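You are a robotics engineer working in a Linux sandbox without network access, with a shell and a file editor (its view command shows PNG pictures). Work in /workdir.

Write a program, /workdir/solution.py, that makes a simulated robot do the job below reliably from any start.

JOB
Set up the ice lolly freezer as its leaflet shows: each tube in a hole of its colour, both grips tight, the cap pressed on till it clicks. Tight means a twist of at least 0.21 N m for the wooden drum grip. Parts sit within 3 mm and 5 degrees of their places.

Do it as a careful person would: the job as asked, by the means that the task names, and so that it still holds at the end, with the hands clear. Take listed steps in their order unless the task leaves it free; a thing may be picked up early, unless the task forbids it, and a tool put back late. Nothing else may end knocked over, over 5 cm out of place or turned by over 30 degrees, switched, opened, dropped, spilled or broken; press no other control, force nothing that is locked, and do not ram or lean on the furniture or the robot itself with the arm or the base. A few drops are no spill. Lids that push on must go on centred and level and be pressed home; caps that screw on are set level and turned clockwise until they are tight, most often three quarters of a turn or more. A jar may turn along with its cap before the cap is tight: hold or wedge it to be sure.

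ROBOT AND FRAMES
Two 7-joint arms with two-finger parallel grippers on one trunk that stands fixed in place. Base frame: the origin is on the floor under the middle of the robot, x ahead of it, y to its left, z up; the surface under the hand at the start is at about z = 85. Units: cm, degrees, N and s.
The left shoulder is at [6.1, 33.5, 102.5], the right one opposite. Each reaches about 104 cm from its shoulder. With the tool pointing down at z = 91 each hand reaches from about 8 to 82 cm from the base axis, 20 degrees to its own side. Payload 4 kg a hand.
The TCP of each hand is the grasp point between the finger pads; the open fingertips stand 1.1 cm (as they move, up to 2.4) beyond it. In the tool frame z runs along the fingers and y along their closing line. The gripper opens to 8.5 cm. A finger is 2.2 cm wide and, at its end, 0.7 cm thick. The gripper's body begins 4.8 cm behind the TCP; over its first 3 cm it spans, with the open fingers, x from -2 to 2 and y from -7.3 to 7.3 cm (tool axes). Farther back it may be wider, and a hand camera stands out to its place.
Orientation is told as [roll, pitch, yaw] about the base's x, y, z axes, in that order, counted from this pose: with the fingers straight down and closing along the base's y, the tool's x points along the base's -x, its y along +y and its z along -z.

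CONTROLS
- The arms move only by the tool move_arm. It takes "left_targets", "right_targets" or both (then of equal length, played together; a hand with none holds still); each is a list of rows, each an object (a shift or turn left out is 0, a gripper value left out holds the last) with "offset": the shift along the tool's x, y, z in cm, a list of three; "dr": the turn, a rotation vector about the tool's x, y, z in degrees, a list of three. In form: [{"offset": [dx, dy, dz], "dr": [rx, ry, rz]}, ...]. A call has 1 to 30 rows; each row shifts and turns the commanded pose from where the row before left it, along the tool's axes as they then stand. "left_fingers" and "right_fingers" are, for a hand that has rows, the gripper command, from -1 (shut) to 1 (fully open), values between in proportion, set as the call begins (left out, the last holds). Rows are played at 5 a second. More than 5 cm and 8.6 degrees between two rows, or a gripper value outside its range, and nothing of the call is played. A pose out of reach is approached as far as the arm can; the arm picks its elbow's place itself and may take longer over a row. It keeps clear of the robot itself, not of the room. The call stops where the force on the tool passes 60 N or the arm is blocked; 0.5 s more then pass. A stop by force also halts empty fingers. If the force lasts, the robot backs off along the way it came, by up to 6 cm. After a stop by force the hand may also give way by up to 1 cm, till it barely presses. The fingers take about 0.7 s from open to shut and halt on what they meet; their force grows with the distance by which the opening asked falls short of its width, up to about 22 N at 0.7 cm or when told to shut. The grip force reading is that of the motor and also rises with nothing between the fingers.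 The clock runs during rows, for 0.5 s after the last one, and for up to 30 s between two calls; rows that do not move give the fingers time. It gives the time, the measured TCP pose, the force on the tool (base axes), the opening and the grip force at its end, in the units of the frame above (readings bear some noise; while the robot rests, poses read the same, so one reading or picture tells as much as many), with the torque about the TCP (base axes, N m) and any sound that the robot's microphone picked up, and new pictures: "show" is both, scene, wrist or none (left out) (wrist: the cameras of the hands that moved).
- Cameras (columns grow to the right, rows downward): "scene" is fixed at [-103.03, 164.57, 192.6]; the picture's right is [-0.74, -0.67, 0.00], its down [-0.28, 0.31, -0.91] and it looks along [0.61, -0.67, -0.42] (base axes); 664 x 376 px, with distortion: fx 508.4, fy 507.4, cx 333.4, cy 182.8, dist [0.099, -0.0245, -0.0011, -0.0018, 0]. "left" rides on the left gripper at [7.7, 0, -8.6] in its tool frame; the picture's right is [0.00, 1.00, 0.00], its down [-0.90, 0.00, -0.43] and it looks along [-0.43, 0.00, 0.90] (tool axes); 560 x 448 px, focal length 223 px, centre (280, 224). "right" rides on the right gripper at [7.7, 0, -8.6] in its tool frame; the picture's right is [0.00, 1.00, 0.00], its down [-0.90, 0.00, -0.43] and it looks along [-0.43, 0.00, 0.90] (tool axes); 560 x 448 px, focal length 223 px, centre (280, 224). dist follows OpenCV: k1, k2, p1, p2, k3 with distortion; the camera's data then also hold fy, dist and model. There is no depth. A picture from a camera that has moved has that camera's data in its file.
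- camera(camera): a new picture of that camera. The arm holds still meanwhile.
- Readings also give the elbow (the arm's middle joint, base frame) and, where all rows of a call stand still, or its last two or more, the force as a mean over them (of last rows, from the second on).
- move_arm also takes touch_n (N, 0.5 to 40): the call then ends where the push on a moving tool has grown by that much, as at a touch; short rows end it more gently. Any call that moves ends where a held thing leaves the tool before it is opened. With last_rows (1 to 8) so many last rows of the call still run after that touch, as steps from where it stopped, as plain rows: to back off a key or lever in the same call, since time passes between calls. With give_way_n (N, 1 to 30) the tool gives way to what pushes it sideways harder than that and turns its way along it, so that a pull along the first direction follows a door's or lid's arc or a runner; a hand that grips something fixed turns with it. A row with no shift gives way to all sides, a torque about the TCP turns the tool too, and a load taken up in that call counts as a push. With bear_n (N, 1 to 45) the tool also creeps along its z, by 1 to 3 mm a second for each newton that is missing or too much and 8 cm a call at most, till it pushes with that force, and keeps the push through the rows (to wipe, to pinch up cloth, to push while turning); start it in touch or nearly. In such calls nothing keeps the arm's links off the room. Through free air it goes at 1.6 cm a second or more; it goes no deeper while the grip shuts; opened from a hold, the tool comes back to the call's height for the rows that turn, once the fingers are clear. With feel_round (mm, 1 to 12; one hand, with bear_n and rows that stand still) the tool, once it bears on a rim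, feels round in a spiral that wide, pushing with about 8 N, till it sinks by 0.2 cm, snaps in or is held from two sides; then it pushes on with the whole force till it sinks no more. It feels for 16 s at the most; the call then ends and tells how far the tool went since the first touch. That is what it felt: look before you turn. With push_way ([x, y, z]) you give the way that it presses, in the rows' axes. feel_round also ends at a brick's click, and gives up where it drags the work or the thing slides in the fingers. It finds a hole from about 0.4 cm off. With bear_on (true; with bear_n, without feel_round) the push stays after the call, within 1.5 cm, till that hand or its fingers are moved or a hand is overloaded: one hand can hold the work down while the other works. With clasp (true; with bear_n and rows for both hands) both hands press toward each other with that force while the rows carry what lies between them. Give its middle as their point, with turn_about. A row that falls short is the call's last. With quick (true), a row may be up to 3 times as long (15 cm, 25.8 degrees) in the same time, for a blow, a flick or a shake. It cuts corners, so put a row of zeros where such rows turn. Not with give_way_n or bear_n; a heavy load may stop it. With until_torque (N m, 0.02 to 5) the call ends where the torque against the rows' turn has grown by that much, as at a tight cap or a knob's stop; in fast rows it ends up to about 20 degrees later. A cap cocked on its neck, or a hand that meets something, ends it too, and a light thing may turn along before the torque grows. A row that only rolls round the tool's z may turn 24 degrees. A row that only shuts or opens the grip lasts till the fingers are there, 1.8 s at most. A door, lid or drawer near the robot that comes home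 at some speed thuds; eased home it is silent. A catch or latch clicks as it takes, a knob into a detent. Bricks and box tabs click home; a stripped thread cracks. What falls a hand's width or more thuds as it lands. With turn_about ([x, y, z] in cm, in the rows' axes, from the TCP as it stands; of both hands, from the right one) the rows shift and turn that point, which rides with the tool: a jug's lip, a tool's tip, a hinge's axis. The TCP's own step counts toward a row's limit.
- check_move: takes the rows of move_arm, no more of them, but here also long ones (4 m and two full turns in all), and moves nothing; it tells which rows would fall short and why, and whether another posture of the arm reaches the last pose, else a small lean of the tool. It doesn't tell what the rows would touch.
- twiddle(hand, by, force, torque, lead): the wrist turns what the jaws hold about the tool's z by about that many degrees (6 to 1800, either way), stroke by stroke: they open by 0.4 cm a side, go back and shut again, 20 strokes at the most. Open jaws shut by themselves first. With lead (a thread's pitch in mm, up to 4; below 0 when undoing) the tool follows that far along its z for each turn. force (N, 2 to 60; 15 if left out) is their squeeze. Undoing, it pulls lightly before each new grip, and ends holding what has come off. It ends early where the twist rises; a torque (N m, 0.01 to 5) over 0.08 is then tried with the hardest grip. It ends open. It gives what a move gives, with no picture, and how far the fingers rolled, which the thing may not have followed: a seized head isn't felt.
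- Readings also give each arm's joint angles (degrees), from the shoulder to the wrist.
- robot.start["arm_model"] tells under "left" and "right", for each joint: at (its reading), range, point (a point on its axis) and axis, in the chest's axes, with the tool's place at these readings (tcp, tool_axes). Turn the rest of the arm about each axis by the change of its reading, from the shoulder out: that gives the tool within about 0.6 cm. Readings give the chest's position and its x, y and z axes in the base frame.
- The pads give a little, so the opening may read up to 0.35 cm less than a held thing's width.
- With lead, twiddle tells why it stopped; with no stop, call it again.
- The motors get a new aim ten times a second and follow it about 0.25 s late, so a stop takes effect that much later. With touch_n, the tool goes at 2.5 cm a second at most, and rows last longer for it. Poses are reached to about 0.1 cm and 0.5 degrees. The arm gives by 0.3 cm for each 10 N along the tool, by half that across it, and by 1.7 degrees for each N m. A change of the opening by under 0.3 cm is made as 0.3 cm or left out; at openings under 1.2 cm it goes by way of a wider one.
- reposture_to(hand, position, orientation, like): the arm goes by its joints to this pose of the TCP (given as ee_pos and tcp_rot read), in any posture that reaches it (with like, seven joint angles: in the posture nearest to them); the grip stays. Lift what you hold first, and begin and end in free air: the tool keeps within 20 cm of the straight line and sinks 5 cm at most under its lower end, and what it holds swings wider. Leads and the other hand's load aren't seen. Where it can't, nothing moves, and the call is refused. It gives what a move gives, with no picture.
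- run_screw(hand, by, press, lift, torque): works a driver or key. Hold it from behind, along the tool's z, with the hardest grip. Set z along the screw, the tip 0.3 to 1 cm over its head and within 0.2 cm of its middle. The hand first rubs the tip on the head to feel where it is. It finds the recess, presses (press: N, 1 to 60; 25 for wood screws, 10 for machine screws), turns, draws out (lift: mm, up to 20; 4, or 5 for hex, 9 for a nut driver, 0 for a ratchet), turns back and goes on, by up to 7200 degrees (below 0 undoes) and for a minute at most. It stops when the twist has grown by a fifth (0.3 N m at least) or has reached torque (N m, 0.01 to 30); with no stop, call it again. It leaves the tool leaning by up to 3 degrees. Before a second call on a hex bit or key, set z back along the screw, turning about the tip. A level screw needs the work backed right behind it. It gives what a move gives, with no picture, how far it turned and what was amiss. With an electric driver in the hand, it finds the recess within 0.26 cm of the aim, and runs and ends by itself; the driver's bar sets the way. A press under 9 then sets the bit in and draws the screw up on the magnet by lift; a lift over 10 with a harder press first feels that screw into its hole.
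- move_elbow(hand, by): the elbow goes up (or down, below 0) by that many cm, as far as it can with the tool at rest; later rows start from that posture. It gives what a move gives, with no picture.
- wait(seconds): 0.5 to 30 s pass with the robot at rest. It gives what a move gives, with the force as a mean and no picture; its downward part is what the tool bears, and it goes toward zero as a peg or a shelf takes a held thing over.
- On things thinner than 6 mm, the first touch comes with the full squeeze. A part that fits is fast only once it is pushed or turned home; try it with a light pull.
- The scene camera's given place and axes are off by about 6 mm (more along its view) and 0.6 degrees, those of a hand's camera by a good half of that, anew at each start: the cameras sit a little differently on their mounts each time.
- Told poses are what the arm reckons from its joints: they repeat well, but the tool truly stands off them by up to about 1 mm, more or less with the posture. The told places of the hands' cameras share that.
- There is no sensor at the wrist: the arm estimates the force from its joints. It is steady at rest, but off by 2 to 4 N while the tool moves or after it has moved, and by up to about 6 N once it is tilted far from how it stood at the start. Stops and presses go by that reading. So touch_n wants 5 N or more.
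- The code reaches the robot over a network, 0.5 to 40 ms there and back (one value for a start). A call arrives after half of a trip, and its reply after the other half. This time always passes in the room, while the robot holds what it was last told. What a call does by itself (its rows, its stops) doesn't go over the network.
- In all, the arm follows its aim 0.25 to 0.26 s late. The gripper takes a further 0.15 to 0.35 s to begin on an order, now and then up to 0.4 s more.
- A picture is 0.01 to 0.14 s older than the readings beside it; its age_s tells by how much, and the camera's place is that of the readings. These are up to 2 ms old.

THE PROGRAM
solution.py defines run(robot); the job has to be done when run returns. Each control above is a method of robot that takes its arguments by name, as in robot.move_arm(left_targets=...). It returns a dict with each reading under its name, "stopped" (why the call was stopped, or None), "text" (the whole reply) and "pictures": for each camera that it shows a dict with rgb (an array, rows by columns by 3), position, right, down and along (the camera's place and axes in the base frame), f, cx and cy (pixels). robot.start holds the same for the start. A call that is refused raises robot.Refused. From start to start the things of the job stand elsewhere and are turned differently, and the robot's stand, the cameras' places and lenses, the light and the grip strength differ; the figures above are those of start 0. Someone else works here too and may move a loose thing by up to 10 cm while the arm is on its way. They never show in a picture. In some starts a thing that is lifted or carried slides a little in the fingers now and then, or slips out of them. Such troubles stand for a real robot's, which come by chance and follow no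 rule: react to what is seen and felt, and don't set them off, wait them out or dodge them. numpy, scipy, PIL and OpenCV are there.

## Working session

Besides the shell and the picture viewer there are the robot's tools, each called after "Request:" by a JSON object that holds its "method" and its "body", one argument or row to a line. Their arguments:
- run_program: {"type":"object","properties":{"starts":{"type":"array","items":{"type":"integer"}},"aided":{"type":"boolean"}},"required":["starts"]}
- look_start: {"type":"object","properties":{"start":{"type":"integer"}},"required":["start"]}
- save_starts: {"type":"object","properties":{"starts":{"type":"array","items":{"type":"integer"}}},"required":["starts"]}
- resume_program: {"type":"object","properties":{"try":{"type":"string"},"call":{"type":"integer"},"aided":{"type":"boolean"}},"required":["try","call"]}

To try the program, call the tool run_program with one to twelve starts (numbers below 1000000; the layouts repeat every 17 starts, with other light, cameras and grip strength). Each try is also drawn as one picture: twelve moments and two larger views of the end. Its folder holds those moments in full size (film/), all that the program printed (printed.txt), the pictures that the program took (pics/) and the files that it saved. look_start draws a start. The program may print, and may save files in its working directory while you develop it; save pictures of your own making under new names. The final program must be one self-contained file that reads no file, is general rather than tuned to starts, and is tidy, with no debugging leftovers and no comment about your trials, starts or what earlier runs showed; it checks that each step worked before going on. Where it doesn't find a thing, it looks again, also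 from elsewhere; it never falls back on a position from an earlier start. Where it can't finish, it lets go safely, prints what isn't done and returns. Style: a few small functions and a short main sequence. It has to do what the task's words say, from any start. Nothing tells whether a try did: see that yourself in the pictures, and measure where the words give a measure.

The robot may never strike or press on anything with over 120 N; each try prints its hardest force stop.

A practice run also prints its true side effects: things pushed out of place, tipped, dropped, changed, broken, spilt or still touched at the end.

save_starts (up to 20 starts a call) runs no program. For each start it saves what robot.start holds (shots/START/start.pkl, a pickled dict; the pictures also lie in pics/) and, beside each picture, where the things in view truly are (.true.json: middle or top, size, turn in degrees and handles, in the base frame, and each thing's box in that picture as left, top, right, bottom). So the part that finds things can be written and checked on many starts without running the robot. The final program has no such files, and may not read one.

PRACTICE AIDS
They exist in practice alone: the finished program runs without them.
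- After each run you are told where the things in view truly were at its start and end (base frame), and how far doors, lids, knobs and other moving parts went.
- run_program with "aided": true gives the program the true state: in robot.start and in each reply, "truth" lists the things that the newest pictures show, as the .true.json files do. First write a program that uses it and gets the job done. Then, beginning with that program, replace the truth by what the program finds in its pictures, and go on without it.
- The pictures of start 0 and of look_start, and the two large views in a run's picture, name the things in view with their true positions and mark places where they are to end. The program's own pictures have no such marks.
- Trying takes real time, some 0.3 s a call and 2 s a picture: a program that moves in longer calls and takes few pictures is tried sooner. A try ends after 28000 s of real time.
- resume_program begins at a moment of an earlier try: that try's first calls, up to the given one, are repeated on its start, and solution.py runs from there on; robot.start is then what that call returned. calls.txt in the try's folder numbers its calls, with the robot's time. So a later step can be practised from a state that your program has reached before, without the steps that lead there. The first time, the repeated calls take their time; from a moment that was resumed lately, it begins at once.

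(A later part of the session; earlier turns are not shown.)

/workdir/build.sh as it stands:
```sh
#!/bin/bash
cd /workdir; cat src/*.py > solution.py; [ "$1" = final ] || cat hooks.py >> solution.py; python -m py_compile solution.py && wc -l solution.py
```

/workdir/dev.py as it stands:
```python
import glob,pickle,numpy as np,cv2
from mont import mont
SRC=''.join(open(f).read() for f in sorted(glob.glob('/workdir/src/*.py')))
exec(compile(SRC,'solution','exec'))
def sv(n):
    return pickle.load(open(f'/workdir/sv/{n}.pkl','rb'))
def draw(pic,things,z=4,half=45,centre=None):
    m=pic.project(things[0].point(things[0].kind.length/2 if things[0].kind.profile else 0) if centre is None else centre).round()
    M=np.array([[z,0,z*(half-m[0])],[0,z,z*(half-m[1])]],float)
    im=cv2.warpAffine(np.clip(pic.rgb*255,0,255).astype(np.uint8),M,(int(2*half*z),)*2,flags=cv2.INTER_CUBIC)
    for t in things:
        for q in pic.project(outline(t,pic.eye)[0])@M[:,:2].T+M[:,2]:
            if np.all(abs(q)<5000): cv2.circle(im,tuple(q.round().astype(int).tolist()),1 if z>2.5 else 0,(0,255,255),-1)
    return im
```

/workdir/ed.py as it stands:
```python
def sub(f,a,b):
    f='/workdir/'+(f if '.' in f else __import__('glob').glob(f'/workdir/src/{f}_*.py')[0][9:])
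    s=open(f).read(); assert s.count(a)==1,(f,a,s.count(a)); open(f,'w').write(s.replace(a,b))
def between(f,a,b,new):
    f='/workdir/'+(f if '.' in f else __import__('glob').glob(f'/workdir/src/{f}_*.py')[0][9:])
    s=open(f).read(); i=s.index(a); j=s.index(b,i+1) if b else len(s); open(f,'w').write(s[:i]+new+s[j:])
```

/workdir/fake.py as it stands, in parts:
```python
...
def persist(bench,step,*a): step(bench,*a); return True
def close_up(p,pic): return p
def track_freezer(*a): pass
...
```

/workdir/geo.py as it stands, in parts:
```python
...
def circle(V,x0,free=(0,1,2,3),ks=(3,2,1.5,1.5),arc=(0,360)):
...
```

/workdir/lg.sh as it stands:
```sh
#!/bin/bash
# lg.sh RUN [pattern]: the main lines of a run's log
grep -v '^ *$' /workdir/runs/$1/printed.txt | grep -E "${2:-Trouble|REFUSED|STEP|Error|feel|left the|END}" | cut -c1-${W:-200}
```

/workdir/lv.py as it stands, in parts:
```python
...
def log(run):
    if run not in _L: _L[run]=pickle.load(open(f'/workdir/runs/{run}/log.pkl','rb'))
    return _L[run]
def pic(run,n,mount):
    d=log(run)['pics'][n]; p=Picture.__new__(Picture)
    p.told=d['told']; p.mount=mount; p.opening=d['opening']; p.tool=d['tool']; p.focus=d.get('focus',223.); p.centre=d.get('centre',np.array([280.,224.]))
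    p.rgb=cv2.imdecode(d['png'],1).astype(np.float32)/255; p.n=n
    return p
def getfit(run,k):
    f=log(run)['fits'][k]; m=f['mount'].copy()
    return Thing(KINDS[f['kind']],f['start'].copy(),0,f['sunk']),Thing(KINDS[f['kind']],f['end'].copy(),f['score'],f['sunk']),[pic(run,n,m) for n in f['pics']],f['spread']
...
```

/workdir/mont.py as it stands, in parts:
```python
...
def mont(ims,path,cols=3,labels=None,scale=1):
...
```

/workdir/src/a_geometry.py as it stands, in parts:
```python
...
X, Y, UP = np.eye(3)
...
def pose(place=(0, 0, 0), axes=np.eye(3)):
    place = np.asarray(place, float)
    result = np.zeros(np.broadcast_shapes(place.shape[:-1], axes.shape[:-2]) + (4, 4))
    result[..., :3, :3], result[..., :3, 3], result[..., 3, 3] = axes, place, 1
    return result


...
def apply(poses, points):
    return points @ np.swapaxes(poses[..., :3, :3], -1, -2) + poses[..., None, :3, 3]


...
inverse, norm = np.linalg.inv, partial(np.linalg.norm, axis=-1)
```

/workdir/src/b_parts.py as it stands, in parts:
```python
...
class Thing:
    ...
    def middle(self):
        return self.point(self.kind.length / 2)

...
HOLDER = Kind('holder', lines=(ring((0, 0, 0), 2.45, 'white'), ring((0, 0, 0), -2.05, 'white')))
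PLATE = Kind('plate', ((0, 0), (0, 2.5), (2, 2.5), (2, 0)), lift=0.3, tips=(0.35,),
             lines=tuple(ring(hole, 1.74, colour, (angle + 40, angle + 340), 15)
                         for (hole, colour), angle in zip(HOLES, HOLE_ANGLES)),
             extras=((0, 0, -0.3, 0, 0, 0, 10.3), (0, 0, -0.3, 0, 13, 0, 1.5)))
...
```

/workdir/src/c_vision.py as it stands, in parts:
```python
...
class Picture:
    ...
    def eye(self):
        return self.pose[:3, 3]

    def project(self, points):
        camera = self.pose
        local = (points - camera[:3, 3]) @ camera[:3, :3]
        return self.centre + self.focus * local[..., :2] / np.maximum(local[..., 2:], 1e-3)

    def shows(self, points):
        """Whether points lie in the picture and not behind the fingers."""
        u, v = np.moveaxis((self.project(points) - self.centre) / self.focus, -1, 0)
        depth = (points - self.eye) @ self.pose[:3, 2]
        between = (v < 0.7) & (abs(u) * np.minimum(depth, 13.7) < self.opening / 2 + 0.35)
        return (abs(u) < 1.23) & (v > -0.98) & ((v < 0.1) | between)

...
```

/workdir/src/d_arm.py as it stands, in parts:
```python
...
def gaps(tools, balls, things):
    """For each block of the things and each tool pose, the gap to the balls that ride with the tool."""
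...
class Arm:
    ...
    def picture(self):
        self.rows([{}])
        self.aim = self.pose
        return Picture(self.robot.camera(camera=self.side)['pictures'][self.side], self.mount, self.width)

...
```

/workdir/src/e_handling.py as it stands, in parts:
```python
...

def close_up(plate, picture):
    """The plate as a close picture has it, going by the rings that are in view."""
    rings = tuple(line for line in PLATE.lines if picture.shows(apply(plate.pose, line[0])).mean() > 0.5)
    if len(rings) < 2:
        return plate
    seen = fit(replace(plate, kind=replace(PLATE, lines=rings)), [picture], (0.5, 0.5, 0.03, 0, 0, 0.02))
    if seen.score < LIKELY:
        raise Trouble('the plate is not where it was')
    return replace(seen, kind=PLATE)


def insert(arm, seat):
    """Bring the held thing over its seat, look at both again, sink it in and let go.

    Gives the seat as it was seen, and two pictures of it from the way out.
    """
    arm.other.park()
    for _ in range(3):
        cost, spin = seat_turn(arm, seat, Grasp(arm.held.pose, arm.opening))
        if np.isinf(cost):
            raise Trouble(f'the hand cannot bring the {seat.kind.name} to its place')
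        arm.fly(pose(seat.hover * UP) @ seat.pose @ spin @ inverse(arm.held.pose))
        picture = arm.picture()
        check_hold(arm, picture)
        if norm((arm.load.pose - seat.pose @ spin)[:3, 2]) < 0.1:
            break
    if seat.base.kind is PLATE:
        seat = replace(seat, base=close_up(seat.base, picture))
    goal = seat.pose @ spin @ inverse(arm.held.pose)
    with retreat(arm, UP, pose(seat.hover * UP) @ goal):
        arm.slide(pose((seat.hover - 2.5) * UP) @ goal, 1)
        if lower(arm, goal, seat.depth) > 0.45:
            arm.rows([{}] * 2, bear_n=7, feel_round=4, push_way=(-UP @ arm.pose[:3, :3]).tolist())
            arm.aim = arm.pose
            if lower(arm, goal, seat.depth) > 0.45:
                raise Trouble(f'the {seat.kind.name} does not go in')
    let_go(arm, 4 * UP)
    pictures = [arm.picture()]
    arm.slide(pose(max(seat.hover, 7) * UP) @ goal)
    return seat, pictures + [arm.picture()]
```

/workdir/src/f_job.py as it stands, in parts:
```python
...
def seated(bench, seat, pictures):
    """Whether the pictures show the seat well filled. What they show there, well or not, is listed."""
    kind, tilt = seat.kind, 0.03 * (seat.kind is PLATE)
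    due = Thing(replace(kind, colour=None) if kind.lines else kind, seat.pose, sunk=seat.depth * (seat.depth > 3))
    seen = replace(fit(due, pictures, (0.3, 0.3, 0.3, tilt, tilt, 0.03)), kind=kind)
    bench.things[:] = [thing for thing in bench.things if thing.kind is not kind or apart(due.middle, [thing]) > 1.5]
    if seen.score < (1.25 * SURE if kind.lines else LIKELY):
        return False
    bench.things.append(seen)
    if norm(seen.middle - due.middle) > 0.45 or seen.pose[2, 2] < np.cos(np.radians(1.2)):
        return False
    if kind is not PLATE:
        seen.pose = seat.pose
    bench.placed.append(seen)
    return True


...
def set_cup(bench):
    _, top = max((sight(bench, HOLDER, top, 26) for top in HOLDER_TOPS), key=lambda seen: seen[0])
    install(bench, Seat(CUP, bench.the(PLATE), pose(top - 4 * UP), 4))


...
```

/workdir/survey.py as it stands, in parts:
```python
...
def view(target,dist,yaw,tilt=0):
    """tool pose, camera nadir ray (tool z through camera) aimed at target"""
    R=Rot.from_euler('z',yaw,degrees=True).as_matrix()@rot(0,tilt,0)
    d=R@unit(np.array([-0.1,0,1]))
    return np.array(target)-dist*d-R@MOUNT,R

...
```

```bash
cd /workdir; for s in 34 37 39; do echo "== $s"; W=130 ./lg.sh 017_start$s 'Trouble|REFUSED|Error|feel|left the|Not done' | head -12; done; grep -v '^ *$' runs/017_start34/printed.txt | awk '/======== cup/{f=1} f' | head -30 | cut -c1-230
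```

```text
== 34
[492]     l move_a 2 {'bear_n': 7, 'feel_round': 4} [ 35.46   4.97 106.31] F [ 0.9 -1.5  1.5] w 2.73 q [  34   14  -12   87    3  
[1270]     r move_a 2 {'bear_n': 7, 'feel_round': 4} [26.71  9.07 97.42] F [-0.7  0.8  5.4] w 3.73 q [ 70  25  10  89  -5  66 -11]
Trouble: the cup does not go in
[1300]     r move_a 2 {'bear_n': 7, 'feel_round': 4} [26.69  9.05 97.4 ] F [-3.4  1.   7.3] w 3.73 q [ 70  24   9  90  -4  64 -13]
Trouble: the cup does not go in
[1330]     r move_a 2 {'bear_n': 7, 'feel_round': 4} [26.57  8.79 97.4 ] F [-0.8  5.4  8. ] w 3.73 q [ 69  22   7  94  -2  60 -14]
Trouble: the cup does not go in
Trouble: the cup is not in its place
[1505]     r move_a 2 {'bear_n': 7, 'feel_round': 4} [26.28  9.14 97.55] F [ 0.9 -1.8  1.9] w 3.8 q [ 69  25   6  88  -2  67 -18] 
Trouble: the cup does not go in
[1525]     r move_a 2 {'bear_n': 7, 'feel_round': 4} [26.26  8.9  97.52] F [ 1.  -2.   0.8] w 3.8 q [ 68  24   4  90  -1  65 -19] 
Trouble: the cup does not go in
== 37
Trouble: the plate is not where it was
Trouble: the plate is not where it was
Trouble: the plate is not where it was
Trouble: the basket is not in its place
[1403]     r move_a 2 {'bear_n': 7, 'feel_round': 4} [32.62 13.26 97.87] F [ 0.  -1.2  2.1] w 3.7 q [ 65  32   8  76  -4  71 -12] 
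Trouble: the cup does not go in
[1433]     r move_a 2 {'bear_n': 7, 'feel_round': 4} [32.81 13.28 97.88] F [-8.7 -0.3  9.1] w 3.7 q [61 33  4 73 -3 73 -8] the rig
Trouble: the cup does not go in
[1463]     r move_a 2 {'bear_n': 7, 'feel_round': 4} [32.47 13.37 97.81] F [ 1.7 -2.4  4.8] w 3.7 q [ 61  31   1  77   0  68 -10] 
Trouble: the cup does not go in
Trouble: the cup is not in its place
[1648]     r move_a 2 {'bear_n': 7, 'feel_round': 4} [32.76 13.18 97.52] F [-0.3 -2.3  7.9] w 3.8 q [ 57  32  -4  76   3  70 -12] 
== 39
[327]     l move_a 2 {'bear_n': 7, 'feel_round': 4} [ 35.37  30.95 106.42] F [ 0.1 -0.2  1.5] w 2.81 q [-17  -1 -22 104   1  77  8
[884]     l move_a 2 {'bear_n': 7, 'feel_round': 4} [ 32.87  25.15 101.61] F [ -2.9 -10.    7.3] w 2.28 q [ 26 -12  -6 127  18  52
[1272]     r move_a 2 {'bear_n': 7, 'feel_round': 4} [26.39  8.78 97.68] F [ 1.3 -0.9 -1.2] w 3.69 q [ 63  23  -1  90   1  64 -19]
Trouble: the cup does not go in
[1292]     r move_a 2 {'bear_n': 7, 'feel_round': 4} [26.37  8.75 97.68] F [1.9 1.4 0.4] w 3.69 q [ 62  22  -3  92   2  63 -19] th
Trouble: the cup does not go in
[1321]     r move_a 2 {'bear_n': 7, 'feel_round': 4} [26.61  9.04 97.62] F [-4.7  0.8  7.1] w 3.69 q [ 60  23  -6  91   3  62 -16]
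Trouble: the cup does not go in
Trouble: the cup is not in its place
[1500]     r move_a 2 {'bear_n': 7, 'feel_round': 4} [26.4   8.81 97.55] F [-0.8  0.5 -0.6] w 3.69 q [ 65  23   2  91   0  64 -18]
Trouble: the cup does not go in
[1530]     r move_a 2 {'bear_n': 7, 'feel_round': 4} [26.63  8.9  97.54] F [-1.8  9.1  5. ] w 3.69 q [ 62  23  -2  91   1  64 -15]
[1218] install ======== cup
[1218] plan -> right cup [ 49.31 -18.83  89.05] ax[0. 0. 1.] s0.48 lean 0.0 foot [-0.   0.   7.4] spin -45 (0.3s)
[1222]     l move_a 10  [ 35.04  55.94 119.93] F [-0.8 -1.  -0.9] w 3.48 q [-24   9  19  69  -3 103  41]
[1223]     r move_e 0  [ 34.99 -55.99 120.09] F [ 1.6 -1.3  1.3] w 3.27 q [ -7   9  41  70  -6 103  46]
[1228]     r move_a 20  [ 49.26 -18.8  105.68] F [ 1.8 -0.1  2.4] w 3.27 q [ 20  20   2  79   0  80 127]
[1229]     r move_a 1 {'right_fingers': 0.15294117647058836} [ 49.25 -18.8  105.67] F [1.8 0.1 1.9] w 4.88 q [ 19  20   2  79   0  80 127]
[1229]   fit#115 cup [ 49.21 -18.95  89.  ] ax[0. 0. 1.] s0.38 moved [-0.09 -0.12 -0.05] [ 0.   0.  -0.8] pics [132]
[1231]     r move_a 5  [ 49.25 -18.92  97.12] F [ 0.3 -1.3  1. ] w 4.88 q [ 20  24   3  91  -2  66 127]
[1232]   fit#116 cup [ 49.28 -18.98  88.92] ax[0. 0. 1.] s0.37 moved [ 0.06 -0.03 -0.08] [ 0.   0.  -6.8] pics [132, 133]
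[1234]     r move_a 9 {'touch_n': 8} [ 49.26 -18.94  92.99] F [ 0.7 -0.4  3.1] w 4.88 q [ 21  26   4  95  -2  59 120]
[1236]     r move_a 1 {'right_fingers': -1.0} [ 49.25 -18.94  93.  ] F [ 0.7 -0.4  3. ] w 3.75 q [ 21  26   4  95  -2  59 120]
[1238]     r move_a 7  [ 49.21 -18.92 105.54] F [ 1.3 -0.7  1.2] w 3.75 q [ 22  20   5  80  -2  80 120]
[1239]     r move_a 3  [ 49.21 -18.91 116.48] F [ 1.8  0.  -1.3] w 3.75 q [ 21  20   5  60  -1 100 120]
[1242]     r move_a 13  [ 26.57   9.17 119.74] F [ 1.2 -0.7  1.2] w 3.75 q [ 70  24  14  48  -6 109 -14]
[1243]     r move_a 3  [ 26.58   9.12 108.79] F [ 0.8 -1.2  1.8] w 3.75 q [ 73  22  14  72  -6  87 -14]
[1244] check_hold #117 cup lean -0.2 foot [-0.02  0.    7.33] -> lean 1.0 foot [ 0.   -0.04  7.24] s0.28 (0.3s)
[1244]   fit#118 plate [35.64 17.95 99.62] ax[0. 0. 1.] s0.73 moved [ 0.1  -0.01 -0.01] [-0. -0. -1.] pics [134]
[1245]     r move_a 3  [ 26.56   9.   106.48] F [ 0.7 -0.5  0. ] w 3.75 q [ 73  21  14  77  -5  82 -15]
[1248]     r move_a 13 {'touch_n': 6} [ 26.52   9.05 100.18] F [ 1.1 -0.5  0.9] w 3.73 q [ 73  23  13  86  -6  71 -15]
[1251]     r move_a 11 {'touch_n': 6} [26.48  9.01 98.67] F [0.1 0.8 1.9] w 3.73 q [ 73  24  13  88  -6  68 -15]
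[1253]     r move_a 5 {'touch_n': 6} [26.53  8.96 97.42] F [ 0.5 -0.3  1. ] w 3.73 q [ 72  25  13  89  -6  66 -15] stopped in row 5 (right hand): the force on the tool changed by as much as was asked; the commanded pose now lies o
[1253] lower -> short 1.69 aside [-0.01 -0.12] (0.0s)
[1270]     r move_a 2 {'bear_n': 7, 'feel_round': 4} [26.71  9.07 97.42] F [-0.7  0.8  5.4] w 3.73 q [ 70  25  10  89  -5  66 -11] the right tool went since the first touch: [0.19, 0.06, 0.01]
[1271]     r move_a 3 {'touch_n': 6} [26.72  8.95 97.41] F [1.1 1.1 0.6] w 3.73 q [ 70  25  10  89  -5  66 -11] stopped in row 3 (right hand): the force on the tool changed by as much as was asked; the commanded pose now lies on t
[1271] lower -> short 1.68 aside [ 0.18 -0.13] (0.0s)
[1272]     r move_a 6  [ 26.79   8.9  108.9 ] F [ 1.4 -0.3  0.8] w 3.73 q [ 70  21  10  73  -4  86 -12]
Trouble: the cup does not go in
[1273]     r move_a 1  [ 26.73   8.94 108.93] F [0.1 0.3 0.7] w 3.73 q [ 70  21  10  73  -3  86 -16]
[1274] check_hold #119 cup lean 1.0 foot [ 0.   -0.04  7.24] -> lean 2.3 foot [-0.11 -0.04  7.22] s0.32 (0.3s)
[1274]   fit#120 plate [35.66 17.96 99.62] ax[0. 0. 1.] s0.74 moved [ 0.12 -0.   -0.01] [ 0. -0. -1.] pics [135]
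```

```bash
cd /workdir; export OMP_NUM_THREADS=1; for s in 34 37 39; do grep -v '^ *$' runs/017_start$s/printed.txt | awk '/======== cup/{f=1} f' | grep -E "lower ->" | awk '{printf "%s ", $5}'; echo; done; ls runs/017_start34/film; python - <<'E'
from lv import *
run='017_start34'; L=log(run)['fits']
ks=[k for k,f in enumerate(L) if f['kind']=='holder' and f['score']>0.4]
s,e,P,_=getfit(run,ks[0]); ims=[draw(P[0],[e],z=4,half=45)]
# oblique views of the holder from the drum's measurement
ks2=[k for k,f in enumerate(L) if f['kind']=='drum']
_,d,Q,_=getfit(run,ks2[-1])
low=Thing(HOLDER,pose(-2.2*UP)@e.pose)
R=[pic(run,n,P[0].mount) for n in range(0,6)]+Q
for p in R:
    if p.shows(e.middle[None])[0] and (p.eye-e.middle)[:2]@(e.middle-d.middle)[:2]>-10: ims.append(draw(p,[e,low],z=4,half=45))
sc=cv2.imread('start0/pics/000_scene.png')[...,::-1]
print(len(ims)); mont(ims[:4],'v/a.png',cols=4)
E
```

```text
1.69 1.68 1.70 1.70 1.72 1.72 0.07 1.56 1.59 1.68 1.68 1.71 1.72 -0.01 1.74 1.71 1.77 1.79 1.75 1.75 0.05 1.74 1.72 1.75 1.78 1.78 1.75 0.07 1.74 1.74 1.77 1.77 1.81 1.79 0.15 1.73 1.71 1.78 1.78 1.82 1.85 0.20 
4.35 2.09 2.18 2.10 3.05 1.81 0.06 4.09 1.93 1.89 1.86 1.92 1.95 0.64 0.62 0.21 1.72 1.70 1.86 1.82 1.91 1.90 0.10 4.12 1.82 1.85 1.85 1.84 1.79 0.19 4.03 1.86 1.88 1.89 1.94 1.91 0.08 
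1.78 1.75 1.74 1.76 1.78 1.76 0.03 1.74 1.76 1.76 1.78 1.84 1.84 0.14 1.75 1.72 1.78 1.76 1.78 1.79 -0.02 1.75 1.77 1.74 1.74 1.77 1.77 0.01 1.70 1.70 1.67 1.71 1.75 1.74 -0.07 1.72 1.75 1.75 1.75 1.75 1.77 -0.03 
00_0s.png
01_66s.png
02_102s.png
03_169s.png
04_267s.png
05_571s.png
06_828s.png
07_1193s.png
08_1408s.png
09_1756s.png
10_2066s.png
11_2516s.png
1
```

View /workdir/v/a.png

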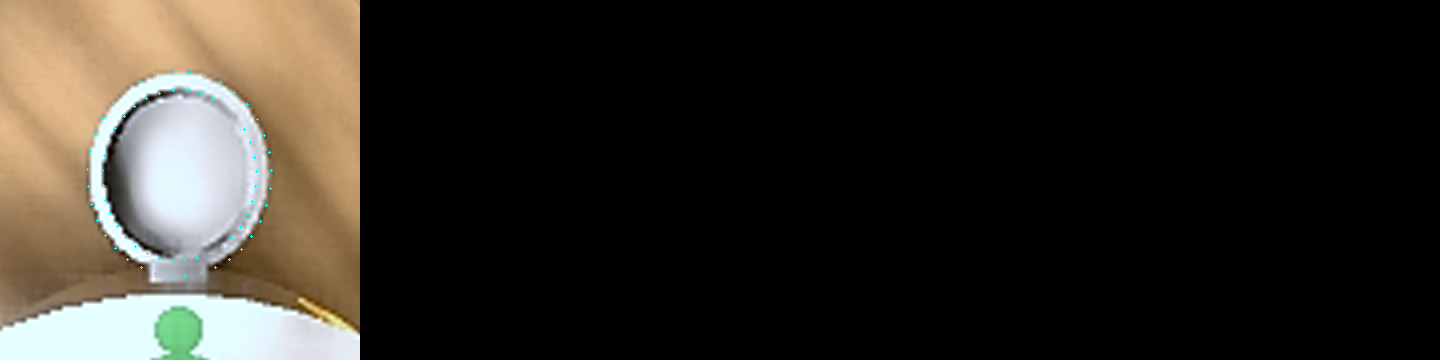

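View /workdir/start0/pics/000_scene.png

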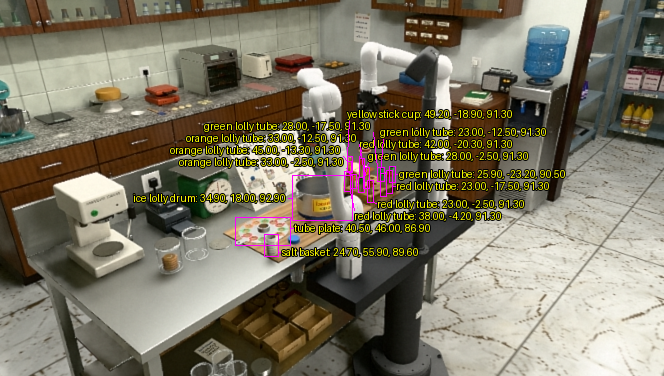

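```bash
cd /workdir; show(){ grep -v '^ *$' runs/$1/printed.txt | grep -B$3 -A$4 -m1 "$2" | sed 's/ F \[[^]]*\]//; s/stopped in row.*/STOP/' | cut -c1-170; echo; }; show 017_start37 "plate is not where" 4 1;  show 017_start34 "feel_round" 7 2; show 017_start39 "feel_round" 7 2; show 017_start39 "^\[884\].*feel_round" 9 2; for s in 34 37 39; do grep -h "check_hold" runs/017_start$s/printed.txt | awk '$4!="cup"{printf "%s%s ", substr($4,1,3), $(NF-1)}'; echo; grep -h "STEP" runs/017_start$s/printed.txt | awk '{printf "%s ", $NF}'; echo; done
```

```text
[688]     l move_a 23  [ 27.3   26.16 120.28] w 3.89 q [  40  -19  -37  117   47   95 -106]
[690]     l move_a 5  [ 40.59  21.78 112.27] w 3.89 q [  32    2  -34  121   63   78 -121]
[691] check_hold #41 basket lean 59.9 foot [-6.98  0.    5.19] -> lean 60.5 foot [-7.13  0.04  5.33] s0.35 (0.3s)
[691]   fit#42 plate [41.5  22.38 99.63] ax[-0.   -0.01  1.  ] s0.08 moved [-0.01  0.11  0.  ] [-0.  0.  0.] pics [61]
Trouble: the plate is not where it was
[692]     l move_e 0  [ 40.58  21.77 112.26] w 3.89 q [  32    2  -34  121   63   78 -121]

[479]     r move_a 17  [ 34.79 -55.99 119.88] w 3.88 q [-13   9  32  70  -5 103  44]
[482]     l move_a 15  [ 35.74   5.09 110.29] w 2.75 q [  34   14  -12   80    3   87 -136]
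[483] check_hold #33 grip lean -0.0 foot [-0.03  0.    7.22] -> lean 0.5 foot [0.04 0.04 7.1 ] s0.35 (0.3s)
[483]   fit#34 plate [35.54 17.94 99.62] ax[0. 0. 1.] s0.72 moved [-0.   -0.02 -0.01] [ 0. -0. -0.] pics [53]
[484]     l move_a 3  [ 35.61   4.89 107.66] w 2.75 q [  34   14  -12   84    3   82 -136]
[486]     l move_a 6 {'touch_n': 6} [ 35.67   4.86 107.23] w 2.75 q [  34   14  -12   85    3   81 -136] STOP
[486] lower -> short 0.98 aside [ 0.05 -0.02] (0.0s)
[492]     l move_a 2 {'bear_n': 7, 'feel_round': 4} [ 35.46   4.97 106.31] w 2.73 q [  34   14  -12   87    3   79 -137] the left tool went since the first touch: [-0.18,
[493]     l move_a 3 {'touch_n': 6} [ 35.46   4.97 106.31] w 2.73 q [  34   14  -12   87    3   79 -137]
[493] lower -> short 0.06 aside [-0.16  0.09] (0.0s)

[318]     l move_a 15  [ 35.76  31.04 110.26] w 2.81 q [-18  -1 -21  97   0  84  88]
[318] check_hold #26 grip lean -0.1 foot [0.01 0.   7.18] -> lean -0.6 foot [ 0.05 -0.05  7.36] s0.31 (0.3s)
[318]   fit#27 plate [35.27 18.14 99.68] ax[ 0. -0.  1.] s0.72 moved [-0.2   0.04 -0.02] [-0. -0.  0.] pics [47]
[320]     l move_a 3  [ 35.43  31.04 107.95] w 2.81 q [-18  -1 -22 101   1  80  88]
[321]     l move_a 6 {'touch_n': 6} [ 35.45  31.07 107.31] w 2.81 q [-18  -1 -22 102   1  79  88]
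[323]     l move_a 8 {'touch_n': 6} [ 35.43  31.06 107.31] w 2.81 q [-18  -1 -22 102   1  79  88] STOP
[323] lower -> short 0.73 aside [-0.07  0.03] (0.0s)
[327]     l move_a 2 {'bear_n': 7, 'feel_round': 4} [ 35.37  30.95 106.42] w 2.81 q [-17  -1 -22 104   1  77  87] the left tool went since the first touch: [-0.07, -0.09,
[327] lower -> short -0.16 aside [-0.13 -0.08] (0.0s)
[328]     l move_a 1 {'left_fingers': -0.07999999999999996} [ 35.37  30.95 106.42] w 3.96 q [-17  -1 -22 104   1  77  87]

[852]     l move_a 3  [ 22.35 -12.34 120.89] w 2.32 q [ 62  19 -31  59  29  97 112]
[855]     l move_a 12  [ 33.    24.97 124.39] w 2.32 q [ 26 -14  -4  85  13  94 139]
[856]     l move_a 3  [ 33.    24.91 113.48] w 2.32 q [ 26 -16  -4 107  13  75 134]
[857] check_hold #63 red tube lean -19.9 foot [ 3.3   0.   11.16] -> lean -21.3 foot [ 3.39 -0.09 11.19] s0.62 (0.5s)
[857]   fit#64 plate [35.23 18.14 99.67] ax[ 0. -0.  1.] s0.63 moved [-0.24  0.03 -0.04] [-0.  -0.   0.1] pics [82]
[858]     l move_a 3  [ 32.58  25.08 110.88] w 2.32 q [ 26 -17  -6 112  15  70 132]
[861]     l move_a 11 {'touch_n': 6} [ 32.59  25.06 109.26] w 2.32 q [ 26 -16  -6 115  15  67 131]
[865]     l move_a 14 {'touch_n': 6} [ 32.66  25.12 102.91] w 2.32 q [ 26 -14  -6 126  17  54 126] STOP
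[865] lower -> short 0.96 aside [0.1  0.09] (0.0s)
[884]     l move_a 2 {'bear_n': 7, 'feel_round': 4} [ 32.87  25.15 101.61] w 2.28 q [ 26 -12  -6 127  18  52 124] the left tool went since the first touch: [0.16, 0.02, -
[884] lower -> short -0.34 aside [0.31 0.12] (0.0s)
[885]     l move_a 1 {'left_fingers': -0.19529411764705884} [ 32.89  25.16 101.61] w 3.48 q [ 26 -12  -6 127  18  52 124]

plas0.74 gris0.33 gris0.53 gris0.35 bass0.42 caps0.62 reds0.59 reds0.60 reds0.58 reds0.54 gres0.52 gres0.57 gres0.51 gres0.57 oras0.49 oras0.50 oras0.57 oras0.56 oras0.54 
81 58 109 48 136 65 139 46 39 18 42 37 34 35 37 38 36 35 34 38 37 65 1283 
plas0.77 gris0.54 gris0.32 gris0.56 gris0.37 bass0.35 bass0.36 bass0.38 bass0.40 bass0.41 caps0.57 reds0.60 reds0.59 reds0.57 reds0.58 gres0.51 gres0.52 gres0.52 gres0.57 oras0.50 oras0.53 oras0.57 oras0.53 
82 56 109 76 135 65 136 215 41 15 41 40 34 36 34 34 38 39 34 34 34 32 1093 
plas0.77 gris0.55 gris0.31 gris0.56 gris0.38 bass0.39 caps0.61 reds0.58 reds0.54 reds0.62 reds0.56 gres0.48 gres0.56 gres0.52 gres0.53 oras0.50 oras0.49 oras0.58 oras0.50 
78 59 113 81 136 64 130 49 34 12 37 41 55 34 35 36 38 40 34 32 34 39 1286 
```

```bash
cd /workdir; export OMP_NUM_THREADS=1; python - <<'E'
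from lv import *
s,e,P,_=getfit('017_start37',42); p=P[0]
im=(p.rgb*255).clip(0,255).astype(np.uint8).copy()
for line in PLATE.lines:
    pts=apply(e.pose,line[0]); ok=p.shows(pts)
    for (u,v),o in zip(p.project(pts),ok): cv2.circle(im,(int(u),int(v)),1,(0,255,255) if o else (255,0,255),-1)
cv2.imwrite('v/a.png',im[...,::-1])
E
```

```text
(no output)
```

View /workdir/v/a.png

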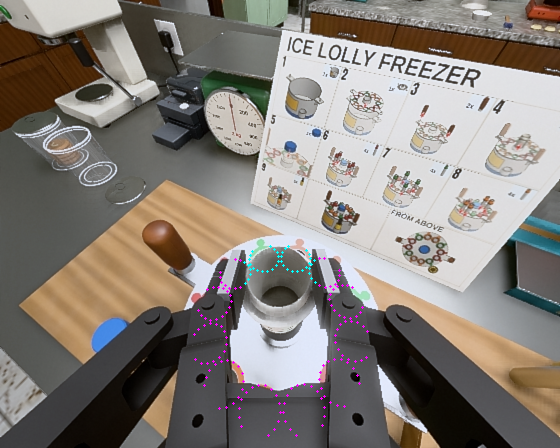

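```bash
cd /workdir; python - <<'E'
from ed import *
sub('e','''def close_up(plate, picture):
    """The plate as a close picture has it, going by the rings that are in view."""
    rings = tuple(line for line in PLATE.lines if picture.shows(apply(plate.pose, line[0])).mean() > 0.5)
''','''def close_up(plate, picture, in_front=()):
    """The plate as a close picture has it, going by the rings that are in view."""
    def in_view(points):
        ray = np.pad(np.linspace(picture.eye, points.mean(0), 40), ((0, 0), (0, 1)))
        return picture.shows(points).mean() > 0.5 and (gaps(np.eye(4), ray, in_front) > 0.3).all()

    rings = tuple(line for line in PLATE.lines if in_view(apply(plate.pose, line[0])))
''')
sub('e','close_up(seat.base, picture))','close_up(seat.base, picture, [arm.load]))')
sub('f','sunk=seat.depth * (seat.depth > 3))','sunk=seat.depth * (seat.place[2, 3] < 0))')
sub('f','pose(top - 4 * UP), 4))','pose(top - 2.25 * UP), 2.25))')
sub('fake.py','def close_up(p,pic): return p','def close_up(p,*a): return p')
E
./build.sh; export OMP_NUM_THREADS=1; python - <<'E'
from lv import *
for run in ('017_start34','017_start37','017_start39'):
    L=log(run)['fits']; out=[]
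    for k,f in enumerate(L):
        if isinstance(f['spread'],str) and k+1<len(L) and L[k+1]['kind']=='plate' and L[k+1]['pics']==f['pics'] and len(out)<19:
            _,held,P,_=getfit(run,k); s,e,_,_=getfit(run,k+1)
            try: r=close_up(s,P[0],[held]); out.append(f"{r.score:.2f}({norm(r.middle-e.middle):.2f})")
            except Trouble: out.append('T')
    print(*out)
E
python fake.py 0 3 | cut -c1-150
```

```text
1333 solution.py
0.71(0.00) 0.72(0.00) 0.58(0.00) 0.67(0.00) 0.75(0.00) 0.72(0.00) 0.51(0.00) 0.63(0.01) 0.68(0.00) 0.59(0.00) 0.70(0.00) 0.68(0.00) 0.72(0.00) 0.66(0.00) 0.64(0.00) 0.62(0.01) 0.72(0.00) 0.74(0.00) 0.70(0.00)
0.64(0.00) 0.71(0.00) 0.00(0.11) 0.00(0.09) 0.00(0.06) 0.62(0.00) 0.74(0.00) 0.73(0.00) 0.71(0.00) 0.68(0.00) 0.61(0.00) 0.69(0.00) 0.57(0.02) 0.68(0.00) 0.73(0.00) 0.74(0.00) 0.68(0.01) 0.60(0.00) 0.56(0.00)
0.72(0.00) 0.79(0.00) 0.67(0.00) 0.74(0.00) 0.75(0.00) 0.72(0.00) 0.66(0.00) 0.64(0.00) 0.71(0.00) 0.60(0.00) 0.70(0.00) 0.72(0.00) 0.71(0.00) 0.63(0.01) 0.58(0.00) 0.52(0.00) 0.63(0.00) 0.63(0.00) 0.61(0.00)
The freezer is set up.
0 l l r:gri~-90/0.5 l:gri0/0.4 l l:cap0/0.6 l l l l l l l l l l l r:ora~90/0.5 l:ora0/0.1 r cpu 17 calls 372 travel 715
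The freezer is set up.
3 l r:gri~90/0.6 l:gri0/0.4 r:gri~-90/0.6 l:gri0/0.4 l:bas~90/0.3 r:bas20/0.0 l l l l l l l l l l l l l r cpu 20 calls 382 travel 734
```

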